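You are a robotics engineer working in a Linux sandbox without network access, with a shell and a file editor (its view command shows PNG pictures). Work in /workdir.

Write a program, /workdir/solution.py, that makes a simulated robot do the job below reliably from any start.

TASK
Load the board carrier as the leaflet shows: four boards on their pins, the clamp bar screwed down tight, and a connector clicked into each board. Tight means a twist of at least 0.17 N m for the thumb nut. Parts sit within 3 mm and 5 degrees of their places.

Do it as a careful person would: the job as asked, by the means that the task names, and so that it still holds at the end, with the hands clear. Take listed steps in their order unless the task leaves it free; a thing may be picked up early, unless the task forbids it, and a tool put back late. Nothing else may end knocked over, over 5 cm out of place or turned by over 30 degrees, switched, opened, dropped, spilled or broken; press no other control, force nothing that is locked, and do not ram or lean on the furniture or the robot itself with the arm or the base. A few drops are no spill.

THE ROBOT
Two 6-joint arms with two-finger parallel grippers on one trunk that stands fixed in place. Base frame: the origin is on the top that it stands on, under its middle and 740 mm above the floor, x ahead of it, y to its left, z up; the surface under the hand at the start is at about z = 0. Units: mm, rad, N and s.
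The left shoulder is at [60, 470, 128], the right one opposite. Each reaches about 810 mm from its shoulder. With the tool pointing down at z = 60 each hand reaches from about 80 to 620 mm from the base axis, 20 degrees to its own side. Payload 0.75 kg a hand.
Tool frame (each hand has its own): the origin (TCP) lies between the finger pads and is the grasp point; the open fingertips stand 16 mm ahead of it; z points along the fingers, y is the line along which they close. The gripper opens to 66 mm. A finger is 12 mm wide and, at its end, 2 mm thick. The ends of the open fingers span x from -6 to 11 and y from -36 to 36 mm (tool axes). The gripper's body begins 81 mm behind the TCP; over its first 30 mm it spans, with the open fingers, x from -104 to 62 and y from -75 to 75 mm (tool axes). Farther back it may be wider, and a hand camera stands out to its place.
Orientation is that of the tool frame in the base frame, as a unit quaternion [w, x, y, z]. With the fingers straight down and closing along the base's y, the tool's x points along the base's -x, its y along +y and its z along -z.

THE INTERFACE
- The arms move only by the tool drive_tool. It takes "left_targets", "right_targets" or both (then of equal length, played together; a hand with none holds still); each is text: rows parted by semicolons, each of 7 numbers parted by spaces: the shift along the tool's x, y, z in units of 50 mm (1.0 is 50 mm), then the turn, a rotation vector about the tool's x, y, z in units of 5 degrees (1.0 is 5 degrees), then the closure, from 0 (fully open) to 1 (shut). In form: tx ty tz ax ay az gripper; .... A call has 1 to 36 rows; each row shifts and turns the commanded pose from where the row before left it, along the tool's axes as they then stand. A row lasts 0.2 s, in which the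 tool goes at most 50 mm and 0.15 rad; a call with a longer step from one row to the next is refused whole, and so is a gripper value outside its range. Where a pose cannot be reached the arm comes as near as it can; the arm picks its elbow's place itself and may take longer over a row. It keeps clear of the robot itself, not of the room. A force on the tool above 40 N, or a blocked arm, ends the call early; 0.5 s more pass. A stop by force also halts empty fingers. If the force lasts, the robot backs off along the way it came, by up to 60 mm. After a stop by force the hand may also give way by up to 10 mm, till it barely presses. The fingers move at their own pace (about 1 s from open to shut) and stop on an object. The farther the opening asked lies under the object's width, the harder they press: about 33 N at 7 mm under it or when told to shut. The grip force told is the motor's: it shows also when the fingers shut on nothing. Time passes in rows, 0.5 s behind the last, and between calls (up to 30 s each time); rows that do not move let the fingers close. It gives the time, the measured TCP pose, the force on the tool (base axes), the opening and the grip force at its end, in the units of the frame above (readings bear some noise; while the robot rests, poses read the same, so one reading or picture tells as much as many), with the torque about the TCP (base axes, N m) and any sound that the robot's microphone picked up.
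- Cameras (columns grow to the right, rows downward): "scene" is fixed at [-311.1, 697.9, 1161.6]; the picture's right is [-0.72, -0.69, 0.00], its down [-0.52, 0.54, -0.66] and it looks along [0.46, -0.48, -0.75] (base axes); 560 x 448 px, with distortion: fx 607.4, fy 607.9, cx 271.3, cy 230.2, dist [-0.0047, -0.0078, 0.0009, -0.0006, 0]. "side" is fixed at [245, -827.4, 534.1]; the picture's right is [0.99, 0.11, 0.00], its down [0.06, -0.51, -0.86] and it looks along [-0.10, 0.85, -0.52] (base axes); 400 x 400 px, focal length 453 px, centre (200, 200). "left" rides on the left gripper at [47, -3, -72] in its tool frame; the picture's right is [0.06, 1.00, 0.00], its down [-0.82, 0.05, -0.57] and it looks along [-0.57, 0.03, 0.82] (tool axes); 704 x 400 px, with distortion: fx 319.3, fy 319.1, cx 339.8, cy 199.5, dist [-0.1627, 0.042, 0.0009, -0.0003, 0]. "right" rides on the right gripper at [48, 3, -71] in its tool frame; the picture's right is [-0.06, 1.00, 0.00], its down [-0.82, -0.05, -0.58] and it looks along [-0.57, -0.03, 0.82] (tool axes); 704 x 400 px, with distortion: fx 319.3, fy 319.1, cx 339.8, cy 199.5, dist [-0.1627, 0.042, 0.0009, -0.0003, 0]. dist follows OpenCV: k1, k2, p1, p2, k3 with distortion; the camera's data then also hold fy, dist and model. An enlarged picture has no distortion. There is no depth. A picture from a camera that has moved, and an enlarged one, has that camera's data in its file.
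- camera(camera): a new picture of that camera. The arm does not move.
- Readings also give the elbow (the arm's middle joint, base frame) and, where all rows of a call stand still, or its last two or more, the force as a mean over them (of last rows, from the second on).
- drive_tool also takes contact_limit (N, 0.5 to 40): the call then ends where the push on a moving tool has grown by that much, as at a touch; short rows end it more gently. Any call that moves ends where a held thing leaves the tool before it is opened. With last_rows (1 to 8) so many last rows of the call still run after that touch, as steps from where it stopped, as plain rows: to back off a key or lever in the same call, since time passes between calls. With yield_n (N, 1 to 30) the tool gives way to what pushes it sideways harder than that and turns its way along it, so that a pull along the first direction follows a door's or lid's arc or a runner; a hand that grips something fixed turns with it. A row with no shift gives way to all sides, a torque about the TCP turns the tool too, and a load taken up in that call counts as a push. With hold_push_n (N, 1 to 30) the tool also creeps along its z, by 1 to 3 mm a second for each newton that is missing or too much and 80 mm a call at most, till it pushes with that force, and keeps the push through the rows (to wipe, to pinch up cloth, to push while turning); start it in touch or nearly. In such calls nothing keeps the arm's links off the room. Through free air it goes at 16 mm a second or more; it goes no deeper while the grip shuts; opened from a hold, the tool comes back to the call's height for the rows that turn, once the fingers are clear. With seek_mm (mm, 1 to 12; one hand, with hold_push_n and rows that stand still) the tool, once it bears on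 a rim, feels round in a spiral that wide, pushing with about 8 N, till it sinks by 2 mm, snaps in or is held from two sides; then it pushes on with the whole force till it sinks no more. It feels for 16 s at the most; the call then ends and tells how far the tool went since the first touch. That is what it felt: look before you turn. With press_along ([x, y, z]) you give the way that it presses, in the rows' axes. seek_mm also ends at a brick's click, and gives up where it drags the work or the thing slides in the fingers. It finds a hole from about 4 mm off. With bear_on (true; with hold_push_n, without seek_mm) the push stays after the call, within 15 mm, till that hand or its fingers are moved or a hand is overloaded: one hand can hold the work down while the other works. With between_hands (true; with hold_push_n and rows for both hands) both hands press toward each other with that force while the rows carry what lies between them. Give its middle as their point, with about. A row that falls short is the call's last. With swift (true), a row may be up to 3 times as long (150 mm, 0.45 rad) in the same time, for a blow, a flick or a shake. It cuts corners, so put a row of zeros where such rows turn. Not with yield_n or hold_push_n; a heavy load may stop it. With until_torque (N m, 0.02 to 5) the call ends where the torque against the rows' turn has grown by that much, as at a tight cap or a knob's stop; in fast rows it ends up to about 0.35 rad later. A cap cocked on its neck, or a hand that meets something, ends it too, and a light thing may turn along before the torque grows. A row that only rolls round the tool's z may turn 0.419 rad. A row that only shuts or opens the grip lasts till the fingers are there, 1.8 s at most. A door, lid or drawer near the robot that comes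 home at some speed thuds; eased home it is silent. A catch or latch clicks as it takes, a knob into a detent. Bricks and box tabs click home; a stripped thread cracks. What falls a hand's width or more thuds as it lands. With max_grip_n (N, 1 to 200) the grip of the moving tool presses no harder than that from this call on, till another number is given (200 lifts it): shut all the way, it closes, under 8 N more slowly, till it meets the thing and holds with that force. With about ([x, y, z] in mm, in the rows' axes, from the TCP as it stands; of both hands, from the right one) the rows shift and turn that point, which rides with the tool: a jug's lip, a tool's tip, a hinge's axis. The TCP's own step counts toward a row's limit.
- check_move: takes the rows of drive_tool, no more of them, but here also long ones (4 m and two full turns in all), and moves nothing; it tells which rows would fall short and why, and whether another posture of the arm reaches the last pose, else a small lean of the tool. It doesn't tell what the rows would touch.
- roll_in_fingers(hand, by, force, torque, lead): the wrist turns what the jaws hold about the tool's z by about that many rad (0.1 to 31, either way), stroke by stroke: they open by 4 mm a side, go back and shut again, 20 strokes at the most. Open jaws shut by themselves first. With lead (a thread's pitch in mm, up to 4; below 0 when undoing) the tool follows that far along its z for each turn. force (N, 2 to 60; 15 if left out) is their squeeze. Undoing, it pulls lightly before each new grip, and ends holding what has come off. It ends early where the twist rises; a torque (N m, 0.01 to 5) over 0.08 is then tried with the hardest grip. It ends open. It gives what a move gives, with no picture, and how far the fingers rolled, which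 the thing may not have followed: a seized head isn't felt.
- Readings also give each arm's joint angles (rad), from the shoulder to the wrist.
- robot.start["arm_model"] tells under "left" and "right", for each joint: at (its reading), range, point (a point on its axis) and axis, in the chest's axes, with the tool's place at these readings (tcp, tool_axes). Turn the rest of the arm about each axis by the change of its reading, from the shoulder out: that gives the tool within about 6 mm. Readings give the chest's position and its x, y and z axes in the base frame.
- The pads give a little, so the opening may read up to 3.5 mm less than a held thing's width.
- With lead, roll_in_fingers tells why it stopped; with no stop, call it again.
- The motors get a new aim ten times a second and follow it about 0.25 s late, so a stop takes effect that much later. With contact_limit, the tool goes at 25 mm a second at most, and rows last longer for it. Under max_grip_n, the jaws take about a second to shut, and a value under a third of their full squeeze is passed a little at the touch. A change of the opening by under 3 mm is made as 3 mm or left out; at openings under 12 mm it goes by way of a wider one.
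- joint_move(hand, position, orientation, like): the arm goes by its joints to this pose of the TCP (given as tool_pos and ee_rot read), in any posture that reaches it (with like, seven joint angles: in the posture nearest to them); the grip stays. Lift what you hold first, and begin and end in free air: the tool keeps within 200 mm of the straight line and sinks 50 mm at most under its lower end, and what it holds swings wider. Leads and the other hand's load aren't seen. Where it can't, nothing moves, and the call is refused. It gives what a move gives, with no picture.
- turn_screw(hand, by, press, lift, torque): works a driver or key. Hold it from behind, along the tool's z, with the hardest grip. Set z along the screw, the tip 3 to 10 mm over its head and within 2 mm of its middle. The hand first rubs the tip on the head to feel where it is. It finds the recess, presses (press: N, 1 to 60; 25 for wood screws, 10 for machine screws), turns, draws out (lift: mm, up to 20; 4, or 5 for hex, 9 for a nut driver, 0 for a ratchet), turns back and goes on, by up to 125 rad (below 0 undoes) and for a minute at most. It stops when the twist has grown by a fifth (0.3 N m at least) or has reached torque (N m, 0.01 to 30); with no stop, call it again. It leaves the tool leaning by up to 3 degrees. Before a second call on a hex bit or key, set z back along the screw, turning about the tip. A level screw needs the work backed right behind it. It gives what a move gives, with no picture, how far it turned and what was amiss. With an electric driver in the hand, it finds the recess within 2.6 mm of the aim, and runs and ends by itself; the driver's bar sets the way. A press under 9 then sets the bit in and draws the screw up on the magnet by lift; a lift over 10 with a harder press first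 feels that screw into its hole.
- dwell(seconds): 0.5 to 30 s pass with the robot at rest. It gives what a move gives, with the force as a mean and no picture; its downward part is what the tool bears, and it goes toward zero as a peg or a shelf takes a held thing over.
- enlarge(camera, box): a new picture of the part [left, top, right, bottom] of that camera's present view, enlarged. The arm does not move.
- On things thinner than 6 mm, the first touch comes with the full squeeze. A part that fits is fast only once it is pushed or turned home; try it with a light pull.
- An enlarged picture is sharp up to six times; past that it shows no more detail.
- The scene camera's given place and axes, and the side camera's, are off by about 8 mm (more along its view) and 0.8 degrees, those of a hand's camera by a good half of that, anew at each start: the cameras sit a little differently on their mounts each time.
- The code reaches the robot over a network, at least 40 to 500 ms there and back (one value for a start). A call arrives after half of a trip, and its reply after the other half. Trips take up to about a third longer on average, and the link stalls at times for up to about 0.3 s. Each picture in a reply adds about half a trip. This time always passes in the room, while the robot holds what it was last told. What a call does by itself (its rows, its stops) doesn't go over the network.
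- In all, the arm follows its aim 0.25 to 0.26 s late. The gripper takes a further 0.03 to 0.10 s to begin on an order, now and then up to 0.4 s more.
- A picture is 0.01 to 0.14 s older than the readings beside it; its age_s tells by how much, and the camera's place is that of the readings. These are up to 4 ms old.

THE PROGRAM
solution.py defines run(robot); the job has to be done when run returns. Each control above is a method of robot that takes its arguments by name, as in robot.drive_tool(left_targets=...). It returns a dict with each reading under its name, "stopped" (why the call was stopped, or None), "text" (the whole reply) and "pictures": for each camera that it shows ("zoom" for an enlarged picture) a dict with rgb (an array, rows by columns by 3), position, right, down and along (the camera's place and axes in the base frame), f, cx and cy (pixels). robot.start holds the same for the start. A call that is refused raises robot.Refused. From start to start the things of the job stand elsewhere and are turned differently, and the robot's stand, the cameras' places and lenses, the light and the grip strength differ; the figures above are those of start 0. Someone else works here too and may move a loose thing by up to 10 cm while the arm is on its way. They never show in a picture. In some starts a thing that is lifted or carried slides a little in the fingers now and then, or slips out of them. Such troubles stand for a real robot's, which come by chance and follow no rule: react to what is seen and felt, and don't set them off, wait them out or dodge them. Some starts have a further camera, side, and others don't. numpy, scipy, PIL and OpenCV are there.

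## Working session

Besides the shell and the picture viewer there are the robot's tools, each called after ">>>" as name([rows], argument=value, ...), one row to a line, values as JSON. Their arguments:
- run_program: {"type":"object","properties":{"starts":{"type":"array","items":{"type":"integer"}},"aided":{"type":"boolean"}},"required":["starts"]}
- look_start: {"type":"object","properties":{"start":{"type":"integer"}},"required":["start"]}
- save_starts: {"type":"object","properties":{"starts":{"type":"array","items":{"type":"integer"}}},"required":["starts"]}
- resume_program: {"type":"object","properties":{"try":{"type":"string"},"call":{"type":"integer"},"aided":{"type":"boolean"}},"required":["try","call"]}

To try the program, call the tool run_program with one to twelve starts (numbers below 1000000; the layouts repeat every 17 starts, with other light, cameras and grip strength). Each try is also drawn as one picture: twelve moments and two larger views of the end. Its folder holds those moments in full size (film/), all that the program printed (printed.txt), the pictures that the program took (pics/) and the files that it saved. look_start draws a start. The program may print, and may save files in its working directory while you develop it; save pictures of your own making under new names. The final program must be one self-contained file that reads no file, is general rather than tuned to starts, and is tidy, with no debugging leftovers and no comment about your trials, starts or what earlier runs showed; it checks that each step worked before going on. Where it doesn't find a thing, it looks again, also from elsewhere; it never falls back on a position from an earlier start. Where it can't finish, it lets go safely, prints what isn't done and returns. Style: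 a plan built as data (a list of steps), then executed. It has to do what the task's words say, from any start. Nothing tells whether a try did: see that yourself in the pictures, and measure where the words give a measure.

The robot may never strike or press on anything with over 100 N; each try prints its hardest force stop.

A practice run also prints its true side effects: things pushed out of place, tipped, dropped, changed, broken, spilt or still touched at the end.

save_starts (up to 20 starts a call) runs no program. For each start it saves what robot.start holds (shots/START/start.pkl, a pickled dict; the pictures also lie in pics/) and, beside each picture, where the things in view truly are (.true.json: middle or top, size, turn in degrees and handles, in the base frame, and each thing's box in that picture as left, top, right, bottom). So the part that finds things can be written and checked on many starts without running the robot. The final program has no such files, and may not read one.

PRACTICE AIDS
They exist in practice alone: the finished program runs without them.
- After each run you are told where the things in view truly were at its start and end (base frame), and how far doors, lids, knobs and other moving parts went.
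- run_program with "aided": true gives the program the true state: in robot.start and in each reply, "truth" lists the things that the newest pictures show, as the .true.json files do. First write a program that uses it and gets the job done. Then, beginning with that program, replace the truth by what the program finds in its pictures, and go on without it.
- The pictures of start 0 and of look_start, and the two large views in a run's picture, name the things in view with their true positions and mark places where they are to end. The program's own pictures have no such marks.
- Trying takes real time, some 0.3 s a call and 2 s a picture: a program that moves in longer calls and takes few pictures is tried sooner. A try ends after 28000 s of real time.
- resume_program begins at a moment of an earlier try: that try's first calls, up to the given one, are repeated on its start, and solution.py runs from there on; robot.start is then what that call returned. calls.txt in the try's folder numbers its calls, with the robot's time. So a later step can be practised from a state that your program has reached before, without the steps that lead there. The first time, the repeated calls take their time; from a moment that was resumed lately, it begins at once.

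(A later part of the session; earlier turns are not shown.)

```bash
cd /workdir; cat src/a_base.py src/b_shape.py src/c_view.py src/d_parts.py
```

```text
import collections
import contextlib
import itertools

import cv2
import numpy as np
from scipy.optimize import least_squares
from scipy.spatial import ConvexHull
from scipy.spatial.transform import Rotation

UP = np.array([0, 0, 1.0])
DOWNWARD = np.diag([-1.0, 1, -1])


class Setback(Exception):
    """A step did not come out as it should."""


class NoWay(Setback):
    """A hand cannot get to where it is wanted."""


# ---------------------------------------------------------------- poses (4 x 4, mm)

def pose(xyz=(0, 0, 0), yaw=0.0, turn=None):
    """A pose from a place and either a yaw in degrees or a rotation matrix."""
    T = np.eye(4)
    T[:3, :3] = spin([0, 0, np.radians(yaw)]) if turn is None else turn
    T[:3, 3] = xyz
    return T


def spin(vector):
    return cv2.Rodrigues(np.asarray(vector, float))[0]


def spin_vector(R):
    return Rotation.from_matrix(R).as_rotvec()


def inverse(T):
    return pose(-T[:3, :3].T @ T[:3, 3], turn=T[:3, :3].T)


def apply(T, points):
    return np.asarray(points, float) @ T[:3, :3].T + T[:3, 3]


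def twist(step):
    """The pose of a small step: three shifts and a rotation vector."""
    return pose(step[:3], turn=spin(step[3:]))


def untwist(T):
    return np.r_[T[:3, 3], spin_vector(T[:3, :3])]


def yaw_of(T):
    return np.degrees(np.arctan2(T[1, 0], T[0, 0]))


def tilt_of(T):
    return np.degrees(np.arccos(np.clip(T[2, 2], -1, 1)))


def wrap(degrees):
    return (degrees + 180) % 360 - 180


def norm(v, axis=None):
    return np.linalg.norm(v, axis=axis)


def spread(shift, turn):
    """Standard deviations of a pose, from mm and degrees."""
    return np.r_[np.broadcast_to(shift, 3), np.radians(np.broadcast_to(turn, 3))]


def raised(T, mm):
    return pose(mm * UP) @ T


def turned(T, yaw):
    """The pose turned about the vertical through its own origin."""
    return pose(T[:3, 3], turn=spin(np.radians(yaw) * UP) @ T[:3, :3])


def apart(A, B):
    """The shift and the turn, in base axes, that lead from one pose to another."""
    return np.r_[B[:3, 3] - A[:3, 3], spin_vector(B[:3, :3] @ A[:3, :3].T)]


def nudged(T, step):
    """The pose shifted and turned about its own origin, in base axes."""
    return pose(T[:3, 3] + step[:3], turn=spin(step[3:]) @ T[:3, :3])


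# ---------------------------------------------------------------- shapes

def block(x, y, z, bevel=0.0):
    """Corners of a box with the given spans and bevelled edges."""
    return np.array([[x[i] + bevel * (1 - 2 * i) * (axis != 0), y[j] + bevel * (1 - 2 * j) * (axis != 1),
                      z[k] + bevel * (1 - 2 * k) * (axis != 2)]
                     for i in (0, 1) for j in (0, 1) for k in (0, 1) for axis in range(3 if bevel else 1)], float)


def ring(x, y, z, radius, sides=24):
    a = np.arange(sides) * 2 * np.pi / sides
    return np.c_[x + radius * np.cos(a), y + radius * np.sin(a), np.full(sides, float(z))]


def rod(x, y, *levels, sides=24):
    """Corners of an upright round solid from (height, radius) pairs."""
    return np.vstack([ring(x, y, z, radius, sides) for z, radius in levels])


def edge_rows(a, b, n1, n2, step):
    """Points along an edge, each with the edge's direction, its two faces' normals and its length."""
    length = norm(b - a)
    count = max(1, int(round(length / step)))
    points = a + (np.arange(count)[:, None] + 0.5) / count * (b - a)
    return np.c_[points, np.tile(np.r_[(b - a) / length, n1, n2, length / count], (count, 1))]


class Shape:
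    """Convex solids and flat marks, as points along their edges and as things that hide or block."""

    def __init__(self, solids=(), marks=(), step=2.0):
        self.solids, self.planes, rows = list(solids), [], [np.zeros((0, 13))]
        for corners in solids:
            hull = ConvexHull(corners)
            self.planes.append(np.unique(hull.equations.round(4), axis=0))
            for i, face in enumerate(hull.simplices):
                for k, j in enumerate(hull.neighbors[i]):
                    n1, n2 = hull.equations[i, :3], hull.equations[j, :3]
                    if j > i and n1 @ n2 < 0.9999:
                        rows.append(edge_rows(*corners[np.delete(face, k)], n1, n2, step))
        for loop in marks:
            rows += [edge_rows(a, b, UP, UP, step) for a, b in zip(loop, np.roll(loop, -1, axis=0))]
        self.rows = np.vstack(rows)

    @property
    def corners(self):
        return np.vstack(self.solids)

    def moved(self, T):
        shape, R = Shape(), T[:3, :3]
        shape.solids = [apply(T, s) for s in self.solids]
        shape.planes = [np.c_[p[:, :3] @ R.T, p[:, 3] - p[:, :3] @ R.T @ T[:3, 3]] for p in self.planes]
        shape.rows = np.c_[apply(T, self.rows[:, :3]),
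                           (self.rows[:, 3:12].reshape(-1, 3) @ R.T).reshape(-1, 9), self.rows[:, 12]]
        return shape

    def __add__(self, other):
        shape = Shape()
        shape.solids, shape.planes = self.solids + other.solids, self.planes + other.planes
        shape.rows = np.vstack([self.rows, other.rows])
        return shape

    def hides(self, eye, points, grow=-0.1):
        """Which of the points lie behind or inside a solid, as seen from the eye."""
        hidden = np.zeros(len(points), bool)
        rays = points - eye
        unit = rays / norm(rays, 1)[:, None]
        for corners, planes in zip(self.solids, self.planes):
            middle = corners.mean(0) - eye
            radius = norm(corners - eye - middle, 1).max() + abs(grow)
            near = np.flatnonzero(middle @ middle - (unit @ middle) ** 2 < radius ** 2)
            rate = rays[near] @ planes[:, :3].T
            rate[np.abs(rate) < 1e-9] = 1e-9
            at = (grow - planes[:, 3] - planes[:, :3] @ eye) / rate
            enter = np.where(rate < 0, at, 0).max(1, initial=0)
            hidden[near] |= enter < np.where(rate > 0, at, 1).min(1, initial=1)
        return hidden

    def edges(self, eye):
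        """The edge points that show from the eye, as rows of point, direction and length."""
        rows = self.rows
        rays = eye - rows[:, :3]
        faces = [(rays * rows[:, k:k + 3]).sum(1) > 0 for k in (6, 9)]
        bend = (rows[:, 6:9] * rows[:, 9:12]).sum(1)
        rounded = (bend > 0.9) & (bend < 0.9999)
        rows = rows[np.where(rounded, faces[0] ^ faces[1], faces[0] | faces[1])]
        return rows[~self.hides(eye, rows[:, :3])][:, [0, 1, 2, 3, 4, 5, 12]]


class Bulk:
    """A shape made ready for quick questions about room."""

    def __init__(self, shape):
        self.planes = shape.planes
        self.points = np.vstack([shape.rows[:, :3], shape.corners])
        self.low, self.high = (np.array([pick(s, 0) for s in shape.solids]) for pick in (np.min, np.max))

    def distance(self, points, most):
        """How near the points come to the solids, up to the given distance."""
        points = points[np.all((points > self.low.min(0) - most) & (points < self.high.max(0) + most), 1)]
        if len(points):
            near = np.all((self.low < points.max(0) + most) & (self.high > points.min(0) - most), 1)
            for k in np.flatnonzero(near):
                box = np.maximum(self.low[k] - points, points - self.high[k]).max(1)
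                close = box < most
                faces = (points[close] @ self.planes[k][:, :3].T + self.planes[k][:, 3]).max(1)
                most = np.maximum(faces, box[close]).min(initial=most)
        return most

    def gap(self, other, T, most):
        """The gap to another bulk at the pose T, up to the given width."""
        return other.distance(apply(inverse(T), self.points), self.distance(apply(T, other.points), most))


# ---------------------------------------------------------------- pictures

class View:
    """One picture with its lens, its camera's pose and the solids that may hide things in it."""

    def __init__(self, picture):
        self.rgb = picture["rgb"].astype(np.float32)
        self.size = np.array(self.rgb.shape[1::-1])
        self.focal = np.array([picture["f"], picture.get("fy", picture["f"])])
        self.centre = np.array([picture["cx"], picture["cy"]]) - 0.5
        self.dist = np.array(picture.get("dist", np.zeros(5)), float)
        axes = np.array([picture["right"], picture["down"], picture["along"]]).T
        self.told = pose(picture["position"], turn=Rotation.from_matrix(axes).as_matrix())
        self.tone = cv2.GaussianBlur(np.sqrt(self.rgb + 12) * 16, (0, 0), 0.7)
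        self.camera, self.screen, self.maps = self.told, Shape(), {}

    @property
    def eye(self):
        return self.camera[:3, 3]

    def depth(self, points):
        return (points - self.eye) @ self.camera[:3, 2]

    def project(self, points):
        local = (points - self.eye) @ self.camera[:3, :3]
        depth = np.maximum(local[..., 2], 1e-3)
        x, y = np.clip(local[..., 0] / depth, -3, 3), np.clip(local[..., 1] / depth, -3, 3)
        k1, k2, p1, p2 = self.dist[:4]
        r = x * x + y * y
        s = 1 + k1 * r + k2 * r * r
        bent = np.stack([x * s + 2 * p1 * x * y + p2 * (r + 2 * x * x),
                         y * s + p1 * (r + 2 * y * y) + 2 * p2 * x * y], -1)
        return bent * self.focal + self.centre

    def inside(self, pixels, margin=2):
        return np.all((pixels > margin) & (pixels < self.size - 1 - margin), axis=-1)

    def shows(self, points, grow=0.0):
        shown = self.inside(self.project(points), 3) & (self.depth(points) > 20)
        shown[shown] = ~self.screen.hides(self.eye, points[shown], grow)
        return shown

    def sample(self, image, pixels):
        return cv2.remap(image, pixels.astype(np.float32), None, cv2.INTER_LINEAR, borderMode=cv2.BORDER_REPLICATE)

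    def edges(self, shape, T):
        """The shape's edge points that show in this picture, in the shape's frame."""
        rows = shape.edges(apply(inverse(T), self.eye))
        return rows[self.shows(apply(T, rows[:, :3]))]

    def across(self, rows, T):
        """Pixels of edge points, their unit normals, and the pixels per mm along the edge."""
        pixels = self.project(apply(T, rows[:, :3]))
        along = (self.project(apply(T, rows[:, :3] + 0.1 * rows[:, 3:6])) - pixels) * 10
        scale = np.maximum(norm(along, 1), 1e-6)
        return pixels, along[:, ::-1] * [-1, 1] / scale[:, None], scale

    def steps(self, pixels, normals, reach):
        """Strength of the picture's steps at whole-pixel offsets along the normals."""
        offsets = np.arange(-reach - 2, reach + 3)
        line = pixels[:, None] + normals[:, None] * offsets[:, None]
        side = (normals[:, ::-1] * [1.5, -1.5])[:, None]
        tone = sum(self.sample(self.tone, line + k * side) for k in (-1, 0, 1)) / 3
        return norm(tone[:, 2:] - tone[:, :-2], 2) / np.sqrt(3)

    def match(self, pixels, normals, reach):
        """For each edge point, the offset in pixels to the step that suits it best, and its strength."""
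        power = self.steps(pixels, normals, reach)
        before, mid, after = power[:, :-2], power[:, 1:-1], power[:, 2:]
        peak = (mid > before) & (mid >= after)
        offsets = np.arange(-reach, reach + 1) + np.where(
            peak, 0.5 * (before - after) / np.minimum(before - 2 * mid + after, -1e-6), 0)
        merit = peak * mid / (mid + 25) * np.exp(-0.5 * (offsets / (0.6 * reach)) ** 2)
        pick = np.arange(len(pixels)), merit.argmax(1)
        return offsets[pick], (mid * peak)[pick]

    def edge_maps(self, shrink):
        """How sure an edge lies near each pixel of the shrunk picture, for eight directions of its normal."""
        if shrink not in self.maps:
            tone = cv2.resize(self.tone, None, fx=1 / shrink, fy=1 / shrink, interpolation=cv2.INTER_AREA)
            tone = cv2.GaussianBlur(tone, (0, 0), 0.7)
            gx, gy = (cv2.Sobel(tone, -1, *d, ksize=3) / 4 for d in ((1, 0), (0, 1)))
            xx, xy, yy = (gx * gx).mean(2), (gx * gy).mean(2), (gy * gy).mean(2)
            maps = []
            for angle in np.arange(8) * np.pi / 8:
                c, s = np.cos(angle), np.sin(angle)
                power = c * c * xx + 2 * c * s * xy + s * s * yy
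                sure = ((power / (xx + yy + 1e-3)) ** 3 * power / (power + 64)).astype(np.float32)
                sure = cv2.GaussianBlur(cv2.dilate(sure, np.ones((3, 3), np.uint8)), (0, 0), 1)
                maps.append(sure - 0.5 * cv2.blur(sure, (19, 19)))
            self.maps[shrink] = maps
        return self.maps[shrink]

    def search(self, shape, guesses, reach_mm, grain_mm, keep, normal=None):
        """The poses that suit the picture best, from the guesses slid across the normal or the line of sight."""
        best, shown = [], None
        for T in guesses:
            if shown is None or norm(apart(shown, T)[3:]) > 0.25:
                rows, shown = self.edges(shape, T), T
                rows = rows[::1 + len(rows) // 300]
            pixels, normals, scale = self.across(rows, T)
            ok = self.inside(pixels)
            if ok.sum() < 12:
                continue
            centre = apply(T, rows[ok, :3].mean(0))
            if not best:
                per_mm = self.focal[0] / self.depth(centre)
                shrink = max(1, round(grain_mm * per_mm))
                reach = int(np.clip(reach_mm * per_mm / shrink, 2, 90))
                maps = [cv2.copyMakeBorder(m, *[reach + 1] * 4, cv2.BORDER_CONSTANT) for m in self.edge_maps(shrink)]
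            bins = np.round(np.arctan2(normals[:, 1], normals[:, 0]) * 8 / np.pi).astype(int) % 8
            weights = (rows[:, 6] * scale)[ok]
            score = np.zeros((2 * reach + 1, 2 * reach + 1), np.float32)
            for (x, y), b, w in zip(((pixels[ok] + 0.5) / shrink).astype(int) + 1, bins[ok], weights / weights.sum()):
                score += np.float32(w) * maps[b][y:y + 2 * reach + 1, x:x + 2 * reach + 1]
            slope = (self.project(centre + np.eye(3)) - self.project(centre)).T / shrink
            slope = np.vstack([slope, centre - self.eye if normal is None else normal])
            for _ in range(2):
                y, x = np.unravel_index(score.argmax(), score.shape)
                best.append((score[y, x], pose(np.linalg.solve(slope, [x - reach, y - reach, 0])) @ T))
                score[max(y - 3, 0):y + 4, max(x - 3, 0):x + 4] = -1
        best.sort(key=lambda item: -item[0])
        return [T for _, T in best[:keep]]


class Fit:
    """A shape's pose, what the edges alone tell of it, and the share and length of edges found and looked for."""

    def __init__(self, T, information=np.zeros((6, 6)), found=0.0, length=0.0):
        self.T, self.information, self.found, self.length = T, information, found, length


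def fit_edges(views, shape, guess, doubt, reach_mm=(2, 1.2, 0.7, 0.5), start=None):
    """Pull a shape's edges onto the steps in pictures; doubt is the guess's spread in the shape's own axes."""
    T, prior = guess if start is None else start, np.diag(doubt ** -2.0)
    for stage, mm in enumerate(reach_mm):
        if stage in (0, len(reach_mm) - 2):
            shown = [(view, view.edges(shape, T)) for view in views]
        parts = []
        for view, rows in shown:
            if len(rows) < 12:
                continue
            points = apply(T, rows[:, :3])
            per_mm = view.focal[0] / np.median(view.depth(points))
            reach = int(np.clip(round(mm * per_mm), 2, 30))
            pixels, normals, scale = view.across(rows, T)
            offsets, power = view.match(pixels, normals, reach)
            slope = np.stack([((view.project(points + 0.1 * T[:3, k]) - pixels) * normals).sum(1) * 10
                              for k in range(3)], 1)
            seen = rows[:, 6] * np.minimum(1, scale / per_mm)
            sigma = np.hypot(0.35, 0.06 * per_mm)
            parts.append(np.c_[slope, np.cross(rows[:, :3], slope), offsets, power ** 2 / (power ** 2 + 36),
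                               seen, np.full(len(rows), sigma), np.full(len(rows), max(0.3 * reach, 1.5 * sigma))])
        if not parts:
            return Fit(T)
        data = np.vstack(parts)
        J, (offsets, strength, seen, sigma, width) = data[:, :6], data[:, 6:].T
        off, step = untwist(inverse(guess) @ T), np.zeros(6)
        for _ in range(5):
            agree = strength / (1 + ((offsets - J @ step) / width) ** 2) ** 2
            weight = agree * seen / 6 / np.maximum(sigma, width / 1.5) ** 2
            information = J.T @ (J * weight[:, None])
            step = np.linalg.solve(information + prior, J.T @ (weight * offsets) - prior @ off)
        T = T @ twist(step)
    found = (strength * seen * (np.abs(offsets - J @ step) < 2.2 * sigma)).sum() / seen.sum()
    return Fit(T, information, found, seen.sum())


def best_fit(view, shape, guesses, doubt, reach_mm, grain_mm=0.7, keep=4, normal=None):
    """Search round the guesses, fit the likeliest poses, and try the best one a little nearer and farther."""
    fits = [(Fit(guesses[0]), None)]
    reaches = [mm for mm in (4 * grain_mm, 2.5 * grain_mm, 1.5 * grain_mm) if mm > 0.8] + [0.7, 0.5]
    for start in view.search(shape, guesses, reach_mm, grain_mm, keep, normal):
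        guess = min(guesses, key=lambda T: norm(apart(T, start)[3:]) + 1e-4 * norm(apart(T, start)[:3]))
        fits.append((fit_edges([view], shape, guess, doubt, reaches, start), guess))
    best, guess = max(fits, key=lambda item: item[0].found)
    if best.found < 0.25:
        return best
    ray = apply(best.T, view.edges(shape, best.T)[:, :3].mean(0)) - view.eye
    return max([best] + [fit_edges([view], shape, guess, doubt, reaches[-3:], pose(share * ray) @ best.T)
                         for share in (-0.02, 0.02)], key=lambda fit: fit.found)


# ---------------------------------------------------------------- the gripper and the parts

FULL_OPENING, WRIST_RANGE = 66.0, 2.6
PAD_TOP, SPACER_TOP, BAR_LEVEL, STUD_TOP = 32.1, 42.9, 42.5, 63.0
PADS = (-90, -30, 30, 90)
PINS = ((-18, -23), (18, -1))
STUDS = ((-132, 12), (132, 12))
SOCKET = (0, -14, 1.6)


def finger_corners(opening, side, grow=0.0):
    corners = np.array([[8.1, 0, 14.5], [-1.8, 0, 14.6], [8.1, 1.7, 14.5], [-1.8, 1.7, 14.6],
                        [20.1, 4.8, -40.8], [17.9, 24.9, -36.2], [-23.9, 6.3, -44.6], [-23.9, 26, -44.6]])
    corners += grow * np.sign(corners - [3, 1, 0])
    return (corners + [0, opening / 2, 0]) * [1, side, 1]


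def knuckle_corners(opening, side):
    corners = np.vstack([rod(16, -50.7, (6, 11), (27, 11), sides=10)[:, [0, 2, 1]], block((-25, 15), (4, 27), (-81, -44))])
    return (corners + [0, opening / 2, 0]) * [1, side, 1]


def finger_outline(opening):
    """The edges of the fingers that stand out against the bench in the hand's own camera."""
    shape, facing = Shape(), np.array([0.6, 0, -0.8])
    for side in (-1, 1):
        c = finger_corners(opening, side)
        shape.rows = np.vstack([shape.rows] + [edge_rows(c[a], c[b], facing, facing, 1.0)
                                               for a, b in ((2, 5), (0, 1), (0, 2), (1, 6))])
    return shape


def finger_screen(opening):
    """What the fingers hide from the hand's own camera."""
    return Shape([solid for side in (-1, 1)
                  for solid in (finger_corners(opening, side, 0.6), knuckle_corners(opening, side))], step=100)


def gripper_bulk(opening):
    """The room that a gripper takes, with its camera and wrist."""
    tips = [(block((-6, 9), (0, 2), (15, 16)) + [0, opening / 2, 0]) * [1, side, 1] for side in (-1, 1)]
    fingers = [np.vstack([finger_corners(opening, side), tip]) for side, tip in zip((-1, 1), tips)]
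    body = [block((-104, 62), (-75, 75), (-115, -81)), block((-115, 70), (-60, 60), (-215, -115)),
            block((25, 70), (-24, 24), (-90, -60))] + [knuckle_corners(opening, side) for side in (-1, 1)]
    return Shape(fingers, step=4) + Shape(body, step=10)


def robot_bulk():
    """The trunk and the feet of the arms."""
    pole = np.vstack([ring(0, 0, 60, 42, 8), ring(-150, 0, 500, 42, 8)])
    feet = [rod(60, y, (0, r), (z, r), sides=8) for y in (-470, 470) for z, r in ((25, 120), (170, 70))]
    return Shape([rod(0, 0, (0, 60), (45, 60), sides=12), pole] + feet, step=12)


def leaflet_bulk(half_width):
    """A standing leaflet, with room to spare; the middle of its front foot is the origin, x points back."""
    section = ((-8, 0), (205, 0), (92, 278), (110, 278))
    return Shape([np.array([[x, y, z] for x, z in section for y in (-half_width, half_width)], float)], step=12)


class Kind:
    """What is known of a kind of part: its edges, the room it takes and how it may be held.

    A grip is the point between the pads, the axis along which they close, the width there and
    how far ahead of the TCP that point lies. The part looks the same after each of its turns.
    It lies at its level over the bench. Let down onto its seat, it meets it at the height of its entry,
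    and under the height called lodged it has found its way in. While it is carried it may hang low by its sag.
    It counts as found where a picture shows the share of its edges called likeness.
    """

    def __init__(self, name, shape, bulk, grips=(), turns=(0,), level=0.0, entry=0.0, lodged=0.0, sag=4.0,
                 likeness=0.42):
        self.name, self.shape, self.bulk = name, shape, Shape(bulk, step=4)
        self.grips, self.turns, self.level = grips, turns, level
        self.entry, self.lodged, self.sag, self.likeness = entry, lodged, sag, likeness
        self.outline = 0.6 * shape.edges(np.array([100, 100, 300.0]))[:, 6].sum()


def make_carrier():
    plate = [block((-150, 150), (-55, 55), (2, 8), 0.9), block((-150, 150), (-55, 55), (8, 24), 1.4)]
    pads = [block((x - 20.55, x + 20.55), (-25.55, 23.55), (23.2, PAD_TOP), 0.8) for x in PADS]
    pins = [rod(x + a, b, (PAD_TOP, 1.5), (34.9, 1.5), (37.1, 0.7), sides=16) for x in PADS for a, b in PINS]
    spacers = [rod(x, y, (24, 6), (SPACER_TOP - 0.8, 6), (SPACER_TOP, 5.2)) for x, y in STUDS]
    studs = [rod(x, y, (SPACER_TOP, 3.05), (61.5, 3.05), (STUD_TOP, 2)) for x, y in STUDS]
    shape = Shape(plate + pads + pins + spacers + studs, [ring(x, -40, 24, 5) for x in (-135, 135)], 1.5)
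    bulk = [block((-150, 150), (-55, 55), (0, 24))]
    bulk += [block((x - 20.5, x + 20.5), (-25.5, 23.5), (24, PAD_TOP)) for x in PADS]
    bulk += [rod(x, y, (24, r), (z, r), sides=8) for x, y in STUDS for z, r in ((SPACER_TOP, 6), (STUD_TOP, 3.2))]
    return Kind("carrier", shape, bulk)


def make_board():
    plate, can = block((-22, 22), (-27, 27), (0, 1.65)), block((-13, 13), (4, 20), (1, 10.65), 0.6)
    walls = [block(x, y, (1.65, 5.6)) for x, y in (
        ((-14.4, -12.3), (-22.4, -5.6)), ((12.3, 14.4), (-22.4, -5.6)), ((-14.4, 14.4), (-7.7, -5.6)),
        ((-14.4, 3), (-22.4, -20.3)), ((7.2, 14.4), (-22.4, -20.3)))]
    chips = [block((-19.6, -13.6), (8, 16), (1.65, 2.35)), block((15.5, 19.5), (11, 17), (1.65, 2.3))]
    holes = [ring(x, y, 1.65, r) for x, y in PINS for r in (1.9, 2.95)]
    bulk = [plate, block((-13, 13), (4, 20), (0, 10.7)), block((-14.4, 14.4), (-22.4, -5.6), (0, 5.6))]
    grips = [((0, -8, 0.8), 0, 44, 10.5), ((0, 0, 0.8), 1, 54, 10.5), ((0, 12, 8), 0, 26, 11.5)]
    return Kind("board", Shape([plate, can] + walls + chips, holes, 1.0), bulk, grips, level=12, entry=5, lodged=2)


def make_bar():
    body = block((-145, 145), (-8, 8), (2, 10))
    shape = Shape([body], [ring(x, 0, 10, 3.5) for x, _ in STUDS], 1.5)
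    return Kind("bar", shape, [body], [((0, 0, 6), 1, 16, 8), ((0, 0, 6), 1, 16, 11.5)], (0, 180), level=12,
                entry=STUD_TOP - 2 - BAR_LEVEL, lodged=5.5, sag=22, likeness=0.72)


def make_nut():
    body = rod(0, 0, (4, 12.25), (14, 12.25), sides=48)
    bulk = [rod(0, 0, (0, 7), (4, 12), (14, 12), sides=12)]
    return Kind("nut", Shape([body], [ring(0, 0, 14, 3.27)], 1.0), bulk, [((0, 0, 9), 1, 24, 10.5)],
                range(0, 360, 30), entry=STUD_TOP - 10 - BAR_LEVEL, lodged=8)


def make_connector():
    body, key = block((-12, 12), (-6, 6), (0, 14), 0.8), block((3.5, 6.5), (-8.3, -5.5), (0.1, 4.7))
    flex, head = block((-10.5, -0.5), (-0.1, 0.1), (13, 32)), block((-10.5, -0.5), (-1.75, 1.75), (31.3, 37.8))
    plates = block((-12.1, 12.1), (-5.6, 5.6), (0.3, 5.8))
    bulk = [block((-12, 12), (-6, 6), (0, 14)), key, block((-10.5, -0.5), (-2, 2), (14, 38))]
    grips = [((0, 0, 10), 1, 12, 11.5), ((0, 0, 10), 0, 24, 11.5)]
    return Kind("connector", Shape([body, key, flex, head, plates], step=0.7), bulk, grips, entry=4, lodged=2.6)


CARRIER, BOARD, BAR, NUT, CONNECTOR = make_carrier(), make_board(), make_bar(), make_nut(), make_connector()


class Thing:
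    """A part and where it is: on the bench, or at a pose of its own on the carrier or in a hand.

    It is fitted once it is in its final seat, and askew after it has slipped or was left lying badly.
    """

    def __init__(self, kind, T):
        self.kind, self.fitted, self.askew = kind, False, False
        self.put(T)

    def put(self, T, parent=None):
        self.parent, self.local = parent, T if parent is None else inverse(parent.T) @ T

    @property
    def T(self):
        return self.local if self.parent is None else self.parent.T @ self.local

    @property
    def corners(self):
        return apply(self.T, self.kind.bulk.corners)
```

```bash
cd /workdir; cat src/e_kin.py src/f_hand.py src/g_bench.py
```

```text
# ---------------------------------------------------------------- kinematics

class Linkage:
    """An arm's six joints, rebuilt at zero angles from the robot's own description."""

    def __init__(self, start, hand):
        model = start["arm_model"][hand]
        used = [j for j, axis in enumerate(model["axis"]) if norm(axis) > 0.5]
        self.used, self.limits = used, np.array(model["range"])[used]
        points, axes, at = (np.array(model[key], float)[used] for key in ("point", "axis", "at"))
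        self.sense = np.sign(axes[0, 2])
        self.base = points[1] + [0, 0, start["chest position"][2]]
        upper = spin(-axes[1] * at[1]) @ (points[2] - points[1])
        outward = spin([0, 0, self.sense * at[0]])[:, 0]
        self.upper = np.array([upper @ outward, 0, upper[2]])
        self.fore = norm(points[4] - points[2])
        self.tool = norm(np.array(model["tcp"]) - points[4])
        self.crook = np.arctan2(self.upper[0], self.upper[2])

    def frames(self, q):
        """Places and axes of the joints, and the tool's pose."""
        R, at, points, axes = np.eye(3), self.base, [], []
        roll, pitch = np.array([0, 0, self.sense]), np.array([0, 1.0, 0])
        links = (None, self.upper, [0, 0, self.fore], None, None, [0, 0, self.tool])
        for angle, axis, link in zip(q, (roll, pitch, pitch, roll, pitch, roll), links):
            points.append(at)
            axes.append(R @ axis)
            R = R @ spin(axis * angle)
            at = at if link is None else at + R @ link
        return np.array(points), np.array(axes), pose(at, turn=R)

    def forward(self, q):
        return self.frames(q)[2]

    def jacobian(self, q, point=None):
        points, axes, T = self.frames(q)
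        return np.vstack([np.cross(axes, (T[:3, 3] if point is None else point) - points).T, axes.T])

    def solve(self, T):
        """The elbow-up angles for a tool pose, or None where it is beyond reach."""
        wrist = T[:3, 3] - self.tool * T[:3, 2] - self.base
        upper, span = norm(self.upper), norm(wrist)
        fold = (span ** 2 - upper ** 2 - self.fore ** 2) / (2 * upper * self.fore)
        if abs(fold) > 1:
            return None
        fold = np.arccos(fold)
        heading = np.arctan2(wrist[1], wrist[0])
        lean = np.arctan2(norm(wrist[:2]), wrist[2]) - np.arctan2(self.fore * np.sin(fold),
                                                                  upper + self.fore * np.cos(fold))
        W = (spin([0, 0, heading]) @ spin([0, lean + fold, 0])).T @ T[:3, :3]
        return np.array([self.sense * heading, lean - self.crook, fold + self.crook,
                         self.sense * np.arctan2(W[1, 2], W[0, 2]), np.arccos(np.clip(W[2, 2], -1, 1)),
                         self.sense * np.arctan2(W[2, 1], -W[2, 0])])



# ---------------------------------------------------------------- a hand and its camera

class Hand:
    """One arm. Its poses are true ones: the readings, mended by the joints' offsets and the tool's skew."""

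    def __init__(self, robot, name):
        self.robot, self.name, self.linkage = robot, name, Linkage(robot.start, name)
        self.offsets, self.skew, self.closure = np.zeros(6), np.zeros(3), 0.0
        self.drift, self.clicks = np.zeros(6), 0
        self.read(robot.start)
        self.aim, self.aim_known = self.linkage.forward(self.angles), False
        self.plain = View(robot.start["pictures"][name])
        self.told_mount = self.mount = inverse(self.aim) @ self.plain.told

    def read(self, reply):
        """Take in the readings; the tool's place is told more finely than the angles, and sharpens them."""
        angles = np.array(reply[self.name + "_joint angles"])[self.linkage.used]
        J = self.linkage.jacobian(angles)[:3]
        miss = reply[self.name + "_tool_pos"] - self.linkage.forward(angles)[:3, 3]
        self.angles = angles + np.linalg.solve(J.T @ J + 2e4 * np.eye(6), J.T @ miss)
        self.opening, self.reply = reply[self.name + "_opening"], reply
        self.clicks += any(sound in str(reply.get("heard")) for sound in ("snap", "click"))

    def forward(self, angles):
        return self.linkage.forward(angles + self.offsets) @ pose(turn=spin(self.skew))

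    @property
    def T(self):
        return self.forward(self.angles)

    @property
    def push(self):
        """The force with which the tool bears down, friction and all."""
        return self.reply[self.name + "_wrist_force"][2]

    @property
    def torque(self):
        """The torque that holds the tool back from turning clockwise, friction and all."""
        return self.reply[self.name + "_wrist_torque"][2]

    @property
    def wound(self):
        """How far the last joint is turned clockwise, seen along the fingers."""
        return self.linkage.sense * self.angles[5]

    def solve(self, T, fold=0.3):
        """The readings at which the tool has this pose, or None; the elbow keeps at least that fold."""
        angles = self.linkage.solve(T @ pose(turn=spin(-self.skew)))
        if angles is not None:
            angles = angles - self.offsets
            angles[5] = np.radians(wrap(np.degrees(angles[5])))
            room = np.minimum(angles - self.linkage.limits[:, 0], self.linkage.limits[:, 1] - angles)
            if room.min() > 0.08 and angles[2] > self.linkage.crook + fold and angles[4] > 0.3:
                return angles
        return None

    def angles_for(self, T):
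        angles = self.solve(T, 0.15)
        if angles is None:
            raise Setback(f"the {self.name} hand does not reach there")
        return angles

    def play(self, aims, **options):
        """Run through commanded poses, one row each."""
        for first in range(0, len(aims), 36):
            rows = []
            for aim in aims[first:first + 36]:
                step, self.aim = untwist(inverse(self.aim) @ aim), aim
                rows.append(" ".join(f"{v:.6f}" for v in (*step[:3] / 50, *np.degrees(step[3:]) / 5, self.closure)))
            self.read(self.robot.drive_tool(**{self.name + "_targets": "; ".join(rows)}, **options))
            lag = apart(self.linkage.forward(self.angles), self.aim)
            if self.reply["stopped"] or "hold_push_n" in options or norm(lag[:3]) > 45 or norm(lag[3:]) > 0.15:
                self.forget_aim()
                if self.reply["stopped"] and not options:
                    raise Setback(f"the {self.name} hand was stopped: {self.reply['stopped']}")
                return

    def forget_aim(self):
        self.aim, self.aim_known = self.linkage.forward(self.angles), False

    def renew_aim(self):
        """After a call that chose its own way, set the commanded pose outright."""
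        if not self.aim_known:
            self.aim = raised(self.linkage.forward(self.angles), 3)
            x, y, z, w = Rotation.from_matrix(self.aim[:3, :3]).as_quat()
            try:
                self.read(self.robot.joint_move(hand=self.name, position=list(self.aim[:3, 3]),
                                                orientation=[w, x, y, z], like=self.reply[self.name + "_joint angles"]))
                self.aim_known = True
            except self.robot.Refused:
                self.forget_aim()

    def shift(self, by, step=3.0, turn=(0, 0, 0), **options):
        """Move the commanded pose in short rows."""
        count = max(1, int(np.ceil(max(norm(by) / step, norm(turn) / 0.05))))
        aims = [nudged(self.aim, np.r_[by, turn] * (k + 1) / count) for k in range(count)]
        if self.linkage.solve(aims[-1]) is None:
            raise Setback(f"the {self.name} hand does not reach there")
        self.play(aims, **options)

    def roll(self, angle, step=0.41, **options):
        """Roll the tool clockwise about its own axis; gives how far it got."""
        count, before = max(1, int(np.ceil(abs(angle) / step))), self.wound
        self.play([self.aim @ pose(yaw=np.degrees(angle) * k / count) for k in range(1, count + 1)], **options)
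        return self.wound - before

    def press(self, newtons):
        """Push straight down with that force."""
        self.play([self.aim] * 3, hold_push_n=newtons, press_along=[float(v) for v in -self.aim[2, :3]])

    def seek(self):
        """Feel round, bearing lightly on a rim, till the held part sinks in."""
        self.ease()
        self.play([self.aim] * 2, hold_push_n=6, seek_mm=3, press_along=[float(v) for v in -self.aim[2, :3]])

    def ease(self):
        """Take the push off without lifting, so that the hand does not drop when it opens; a short arm is stiff."""
        start = self.T
        mm_per_newton = (norm((start[:3, 3] - self.linkage.base)[:2]) / 590) ** 2
        for _ in range(10):
            if self.push < 3 or apart(start, self.T)[2] > 1.5:
                break
            self.shift(np.clip(0.65 * self.push * mm_per_newton, 1, 9) * UP)

    def open_to(self, opening, **options):
        self.closure = float(np.clip(1 - opening / FULL_OPENING, 0, 1))
        self.play([self.aim], **options)

    def bearing(self, point):
        return np.degrees(np.arctan2(*(point - self.linkage.base)[1::-1]))

    def across(self, T):
        """The bearing square to a pose's x that lies nearer to the arm's own."""
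        return min((yaw_of(T) - 90, yaw_of(T) + 90), key=lambda yaw: abs(wrap(yaw - self.bearing(T[:3, 3]))))

    def miss(self, goal, point=(0, 0, 0)):
        return apply(goal, point) - apply(self.T, point)

    def rise(self, mm, step=4.0):
        """Lift the tool straight up by about that much, whatever friction holds it back."""
        goal = raised(self.T, mm)
        self.shift((mm + 4) * UP, step)
        for _ in range(3):
            if self.miss(goal)[2] > 2:
                self.shift((self.miss(goal)[2] + 1) * UP, step)

    def draw_up(self, mm):
        """Lift the tool along a straight line in short steps, as is needed to get off pins and studs."""
        if mm > 0:
            self.ease()
            self.renew_aim()
            start = self.T
            for height in np.arange(4, mm + 4, 4):
                self.step_to(raised(start, height), 0.3)

    def step_to(self, T, learn=1.0):
        """Go to a nearby pose, allowing for each joint's sag and for the play that friction gives it.

        A joint that is to stay is aimed at the middle of its play. What is missed mends the sag.
        """
        wanted, reach = self.angles_for(T), norm((T[:3, 3] - self.linkage.base)[:2])
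        play = np.array([2, 0.028 * reach, 6, 3, 3.5, 2.5]) / 1000
        sag = np.array([0, -0.038 * reach, -6.5, 0, 0, 0]) / 1000 + self.drift
        way = np.clip((wanted - self.angles) / np.maximum(0.25 * play, 0.0015), -1, 1)
        step = apart(self.aim, self.linkage.forward(wanted + sag + way * play))
        self.shift(step[:3], 5.0, step[3:])
        self.drift += learn * np.array([0.25, 0.5, 0.5, 0.25, 0.25, 0.25]) * np.clip(wanted - self.angles, -0.012, 0.012)

    def glide(self, goal, within, over=1.5, points=((0, 0, 10),), tries=12):
        """Bring the tool down onto a goal in ever shorter steps, till the given points of it are near enough."""
        self.renew_aim()
        for _ in range(tries):
            miss = self.miss(goal, points)
            aside, above = norm(miss[:, :2], 1).max(), -miss[:, 2].mean()
            if aside < within and -1.5 < above < over:
                return True
            on_course = aside < max(within, 0.3 * above)
            self.step_to(raised(goal, (0.25 if on_course else 0.6) * above * (above > 4)))
        return aside < within + 1 and abs(above) < over + 1.5

    def snap(self, around=None, margin=3.0):
        """A picture from the hand's camera, enlarged round the given points if there are any."""
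        if around is None:
            picture = self.robot.camera(camera=self.name)["pictures"][self.name]
        else:
            self.plain.camera = self.T @ self.mount
            pixels = self.plain.project(around)
            grow = margin * self.plain.focal[0] / max(self.plain.depth(around).min(), 40)
            low, high = pixels.min(0) - grow, pixels.max(0) + grow
            half = np.maximum((high - low) / 2, self.plain.size / 12)
            middle = np.clip((low + high) / 2, self.plain.size / 12, self.plain.size * 11 / 12)
            box = np.r_[np.maximum(middle - half, 0), np.minimum(middle + half, self.plain.size)]
            picture = self.robot.enlarge(camera=self.name, box=[int(v) for v in box])["pictures"]["zoom"]
        view = View(picture)
        view.hand, view.opening, view.angles = self, self.opening, self.angles
        self.locate(view)
        return view

    def locate(self, view):
        """Give a picture the camera pose that the present offsets and mount imply."""
        view.tool = self.forward(view.angles)
        view.camera = view.tool @ self.mount
        view.screen = view.fingers = finger_screen(view.opening).moved(view.tool)

    def find_mount(self, views):
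        """Find how the camera sits on the hand from where the open fingers show."""
        outline, fits = finger_outline(FULL_OPENING), []
        for view in views:
            view.camera, view.screen = self.told_mount, Shape()
            guesses = [pose(self.told_mount[:3, 2] * mm) for mm in sorted(range(-18, 19, 3), key=abs)]
            fits.append(best_fit(view, outline, guesses, spread(8, 0.5), 18, 0.4))
        best = max(fit.found for fit in fits)
        if best < 0.6:
            raise Setback(f"the {self.name} camera does not show the fingers")
        error = np.median([untwist(fit.T) for fit in fits if fit.found > best - 0.1], axis=0)
        self.mount = inverse(twist(error)) @ self.told_mount


# ---------------------------------------------------------------- the bench: what stands where, and ways through it

def attitude(T):
    """A tool pose's lean from straight down, as a level rotation vector, and its yaw in degrees."""
    axis = np.cross(-UP, T[:3, 2])
    lean = axis * np.arctan2(norm(axis), -T[2, 2]) / max(norm(axis), 1e-9)
    return lean, yaw_of(spin(-lean) @ T[:3, :3] @ DOWNWARD)


def pointing(xyz, yaw=0.0, pitch=0.0):
    """A tool pose with the fingers down; with a pitch they point back, against the camera's look."""
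    return pose(xyz, turn=spin(np.radians(yaw) * UP) @ spin([0, np.radians(pitch), 0]) @ DOWNWARD)


def way_through(places, start, goal, winding):
    """Tool poses, a row apart, through the places; the tool turns between the second and the last but one."""
    (lean0, yaw0), (lean1, yaw1) = attitude(start), attitude(goal)
    sweep = wrap(yaw1 - yaw0) + winding
    turn = np.radians(abs(sweep)) + norm(lean1 - lean0)
    shares = np.r_[0, np.linspace(0, 1, len(places) - 2), 1]
    way = []
    for a, b, share0, share1 in zip(places, places[1:], shares, shares[1:]):
        count = int(np.ceil(max(norm(b - a) / 18, (share1 - share0) * turn / 0.1) - 0.01))
        for part in (np.arange(count) + 1) / max(count, 1):
            share = share0 + part * (share1 - share0)
            lean, yaw = lean0 + share * (lean1 - lean0), yaw0 + share * sweep
            way.append(pose(a + part * (b - a), turn=spin(lean) @ spin(np.radians(yaw) * UP) @ DOWNWARD))
    return way or [goal]


class Bench:
    """The hands, the parts and the fixtures, as far as they are known."""

    def __init__(self, robot):
        self.robot, self.hands = robot, [Hand(robot, "left"), Hand(robot, "right")]
        self.things, self.carrier, self.map = [], Thing(CARRIER, pose()), None
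        self.robot_bulk, self.leaflets = robot_bulk(), leaflet_bulk(900).moved(pose((410, 0, 0)))
        self.grippers, self.mishaps = {}, collections.Counter()

    def other(self, hand):
        return self.hands[hand is self.hands[0]]

    def load(self, hand):
        return next((thing for thing in self.things if thing.parent is hand), None)

    def gripper(self, opening):
        opening = round(opening)
        if opening not in self.grippers:
            shape = gripper_bulk(opening)
            self.grippers[opening] = shape, Bulk(shape)
        return self.grippers[opening]

    def room(self, without=(), hand=None):
        """All that stands in the way: fixtures and parts and, for a given hand, the other one."""
        shape = self.robot_bulk + self.leaflets
        for thing in self.things:
            if thing not in without:
                shape += thing.kind.bulk.moved(thing.T)
        if hand:
            shape += self.gripper(FULL_OPENING)[0].moved(self.other(hand).T)
        return Bulk(shape)

    def is_free(self, place, mm):
        """Whether nothing known stands within so many mm of a place on the bench."""
        return self.room().distance(np.array([[*place[:2], z] for z in (5, 13, 20)]), mm) >= mm

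    @staticmethod
    def gap(room, body, T, most):
        return min(room.gap(body, T, most), apply(T, body.points)[:, 2].min())

    def route(self, hand, goal):
        """A way to the goal within reach and clear of everything: as low and as straight as may be."""
        start, load = hand.T, self.load(hand)
        shape, body = self.gripper(hand.opening)
        if load:
            sagged = inverse(start) @ raised(load.T, -load.kind.sag)
            body = Bulk(shape + load.kind.bulk.moved(load.local) + load.kind.bulk.moved(sagged))
        room = self.room([load], hand)
        ends = [(T[:3, 3], self.gap(room, body, T, 15) - 2) for T in (start, goal)]
        base, floor = hand.linkage.base, max(start[2, 3], goal[2, 3])

        def above(T, height):
            place = np.r_[T[:2, 3], height]
            while hand.solve(pose(place, turn=T[:3, :3])) is None and norm((place - base)[:2]) > 300:
                place[:2] += 0.03 * (base - place)[:2]
            return place

        def passable(way, clearance):
            angles = hand.angles
            for T in way:
                before, angles = angles, hand.solve(T, 0.2)
                if angles is None or np.abs(angles - before).max() > 0.8:
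                    return False
            return all(self.gap(room, body, T, 15) >= min(clearance, *(gap + 0.2 * norm((T[:3, 3] - place)[:2])
                                                                        for place, gap in ends)) for T in way)

        if norm(apart(start, goal)[:2]) > 45:
            floor = max(floor, 90)
        heights = [floor] + [z for z in (90, 120, 160, 210, 260, 320) if z > floor + 10]
        for clearance, height in itertools.product((13, 6), heights):
            a, b = above(start, height), above(goal, height)
            middle = (a + b) / 2
            outward = np.r_[(middle - base)[:2], 0] / norm((middle - base)[:2])
            inner = np.r_[base[:2], height] + 330 * outward
            for between, winding in itertools.product(([], [inner], [inner, inner]), (0, 360, -360)):
                way = way_through([start[:3, 3], a, *between, b, goal[:3, 3]], start, goal, winding)
                if passable(way, clearance):
                    return way
        raise NoWay(f"no clear way for the {hand.name} hand")

    def travel(self, hand, goal, beside=False):
        """Take a hand to the goal; the other one makes room first, unless the two are to work side by side."""
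        other, side = self.other(hand), np.sign(hand.linkage.base[1])
        if not beside and -side * other.T[1, 3] < 200 + max(0.0, 120 - side * goal[1, 3]):
            self.travel(other, self.rest(other), True)
        hand.renew_aim()
        aims = [hand.linkage.forward(hand.angles_for(T)) for T in self.route(hand, goal)]
        hand.play(aims + aims[-1:])

    def viewpoints(self, hand, point, distance, bearing=None, slants=(30, 42, 18, 52), beside=False):
        """Tool poses from which the hand's camera looks at the point, the handiest first."""
        bearing = hand.bearing(point) if bearing is None else bearing
        room, fixtures = self.room([self.load(hand)], hand if beside else None), self.robot_bulk + self.leaflets
        for turn, slant in itertools.product((0, -30, 30, -60, 60, -90, 90, -130, 130, 180), slants):
            T = pointing((0, 0, 0), bearing + turn, 20 - slant)
            eye = point - distance * T[:3, :3] @ [-np.sin(np.radians(20)), 0, np.cos(np.radians(20))]
            T[:3, 3] = eye - T[:3, :3] @ hand.mount[:3, 3]
            if (hand.solve(T, 0.45) is not None and self.gap(room, self.gripper(hand.opening)[1], T, 30) >= 30
                    and not fixtures.hides(eye, np.array([point + 30 * UP]))[0]):
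                yield T

    def visit(self, hand, goals, beside=False):
        """Take the hand to the first of the goals that it finds a way to."""
        for goal in itertools.islice(goals, 6):
            try:
                return self.travel(hand, goal, beside)
            except NoWay:
                continue
        raise NoWay(f"the {hand.name} hand finds no place to look from")

    def look_at(self, T, long, swing=0):
        """Bring the nearer hand's camera to bear on a pose, for a long part from its side; gives that hand."""
        place = T[:3, 3] + 10 * UP
        for hand in sorted(self.hands, key=lambda hand: norm(place - hand.linkage.base)):
            bearing = hand.across(T) if long else hand.bearing(place)
            with contextlib.suppress(NoWay):
                self.visit(hand, self.viewpoints(hand, place, 330 if long else 230, bearing + swing))
                return hand
        raise NoWay("neither hand finds a place to look from")

    def sight(self, view, thing, guesses, doubt, reach_mm, grain_mm=0.7, normal=UP, keep=4):
        """Fit a part, with any boards on it, to a picture; edges that the fingers or other parts hide are left out."""
        shape, other_hand = thing.kind.shape, self.other(view.hand)
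        view.screen = view.fingers + self.gripper(other_hand.opening)[0].moved(other_hand.T)
        for other in self.things:
            if other.parent is thing and other.kind is BOARD and not other.askew:
                shape += BOARD.shape.moved(other.local)
            elif other is not thing:
                view.screen += other.kind.bulk.moved(other.T)
        return best_fit(view, shape, guesses, doubt, reach_mm, grain_mm, keep, normal)

    @staticmethod
    def rest(hand):
        return pointing((270, 0.9 * hand.linkage.base[1], 220))
```

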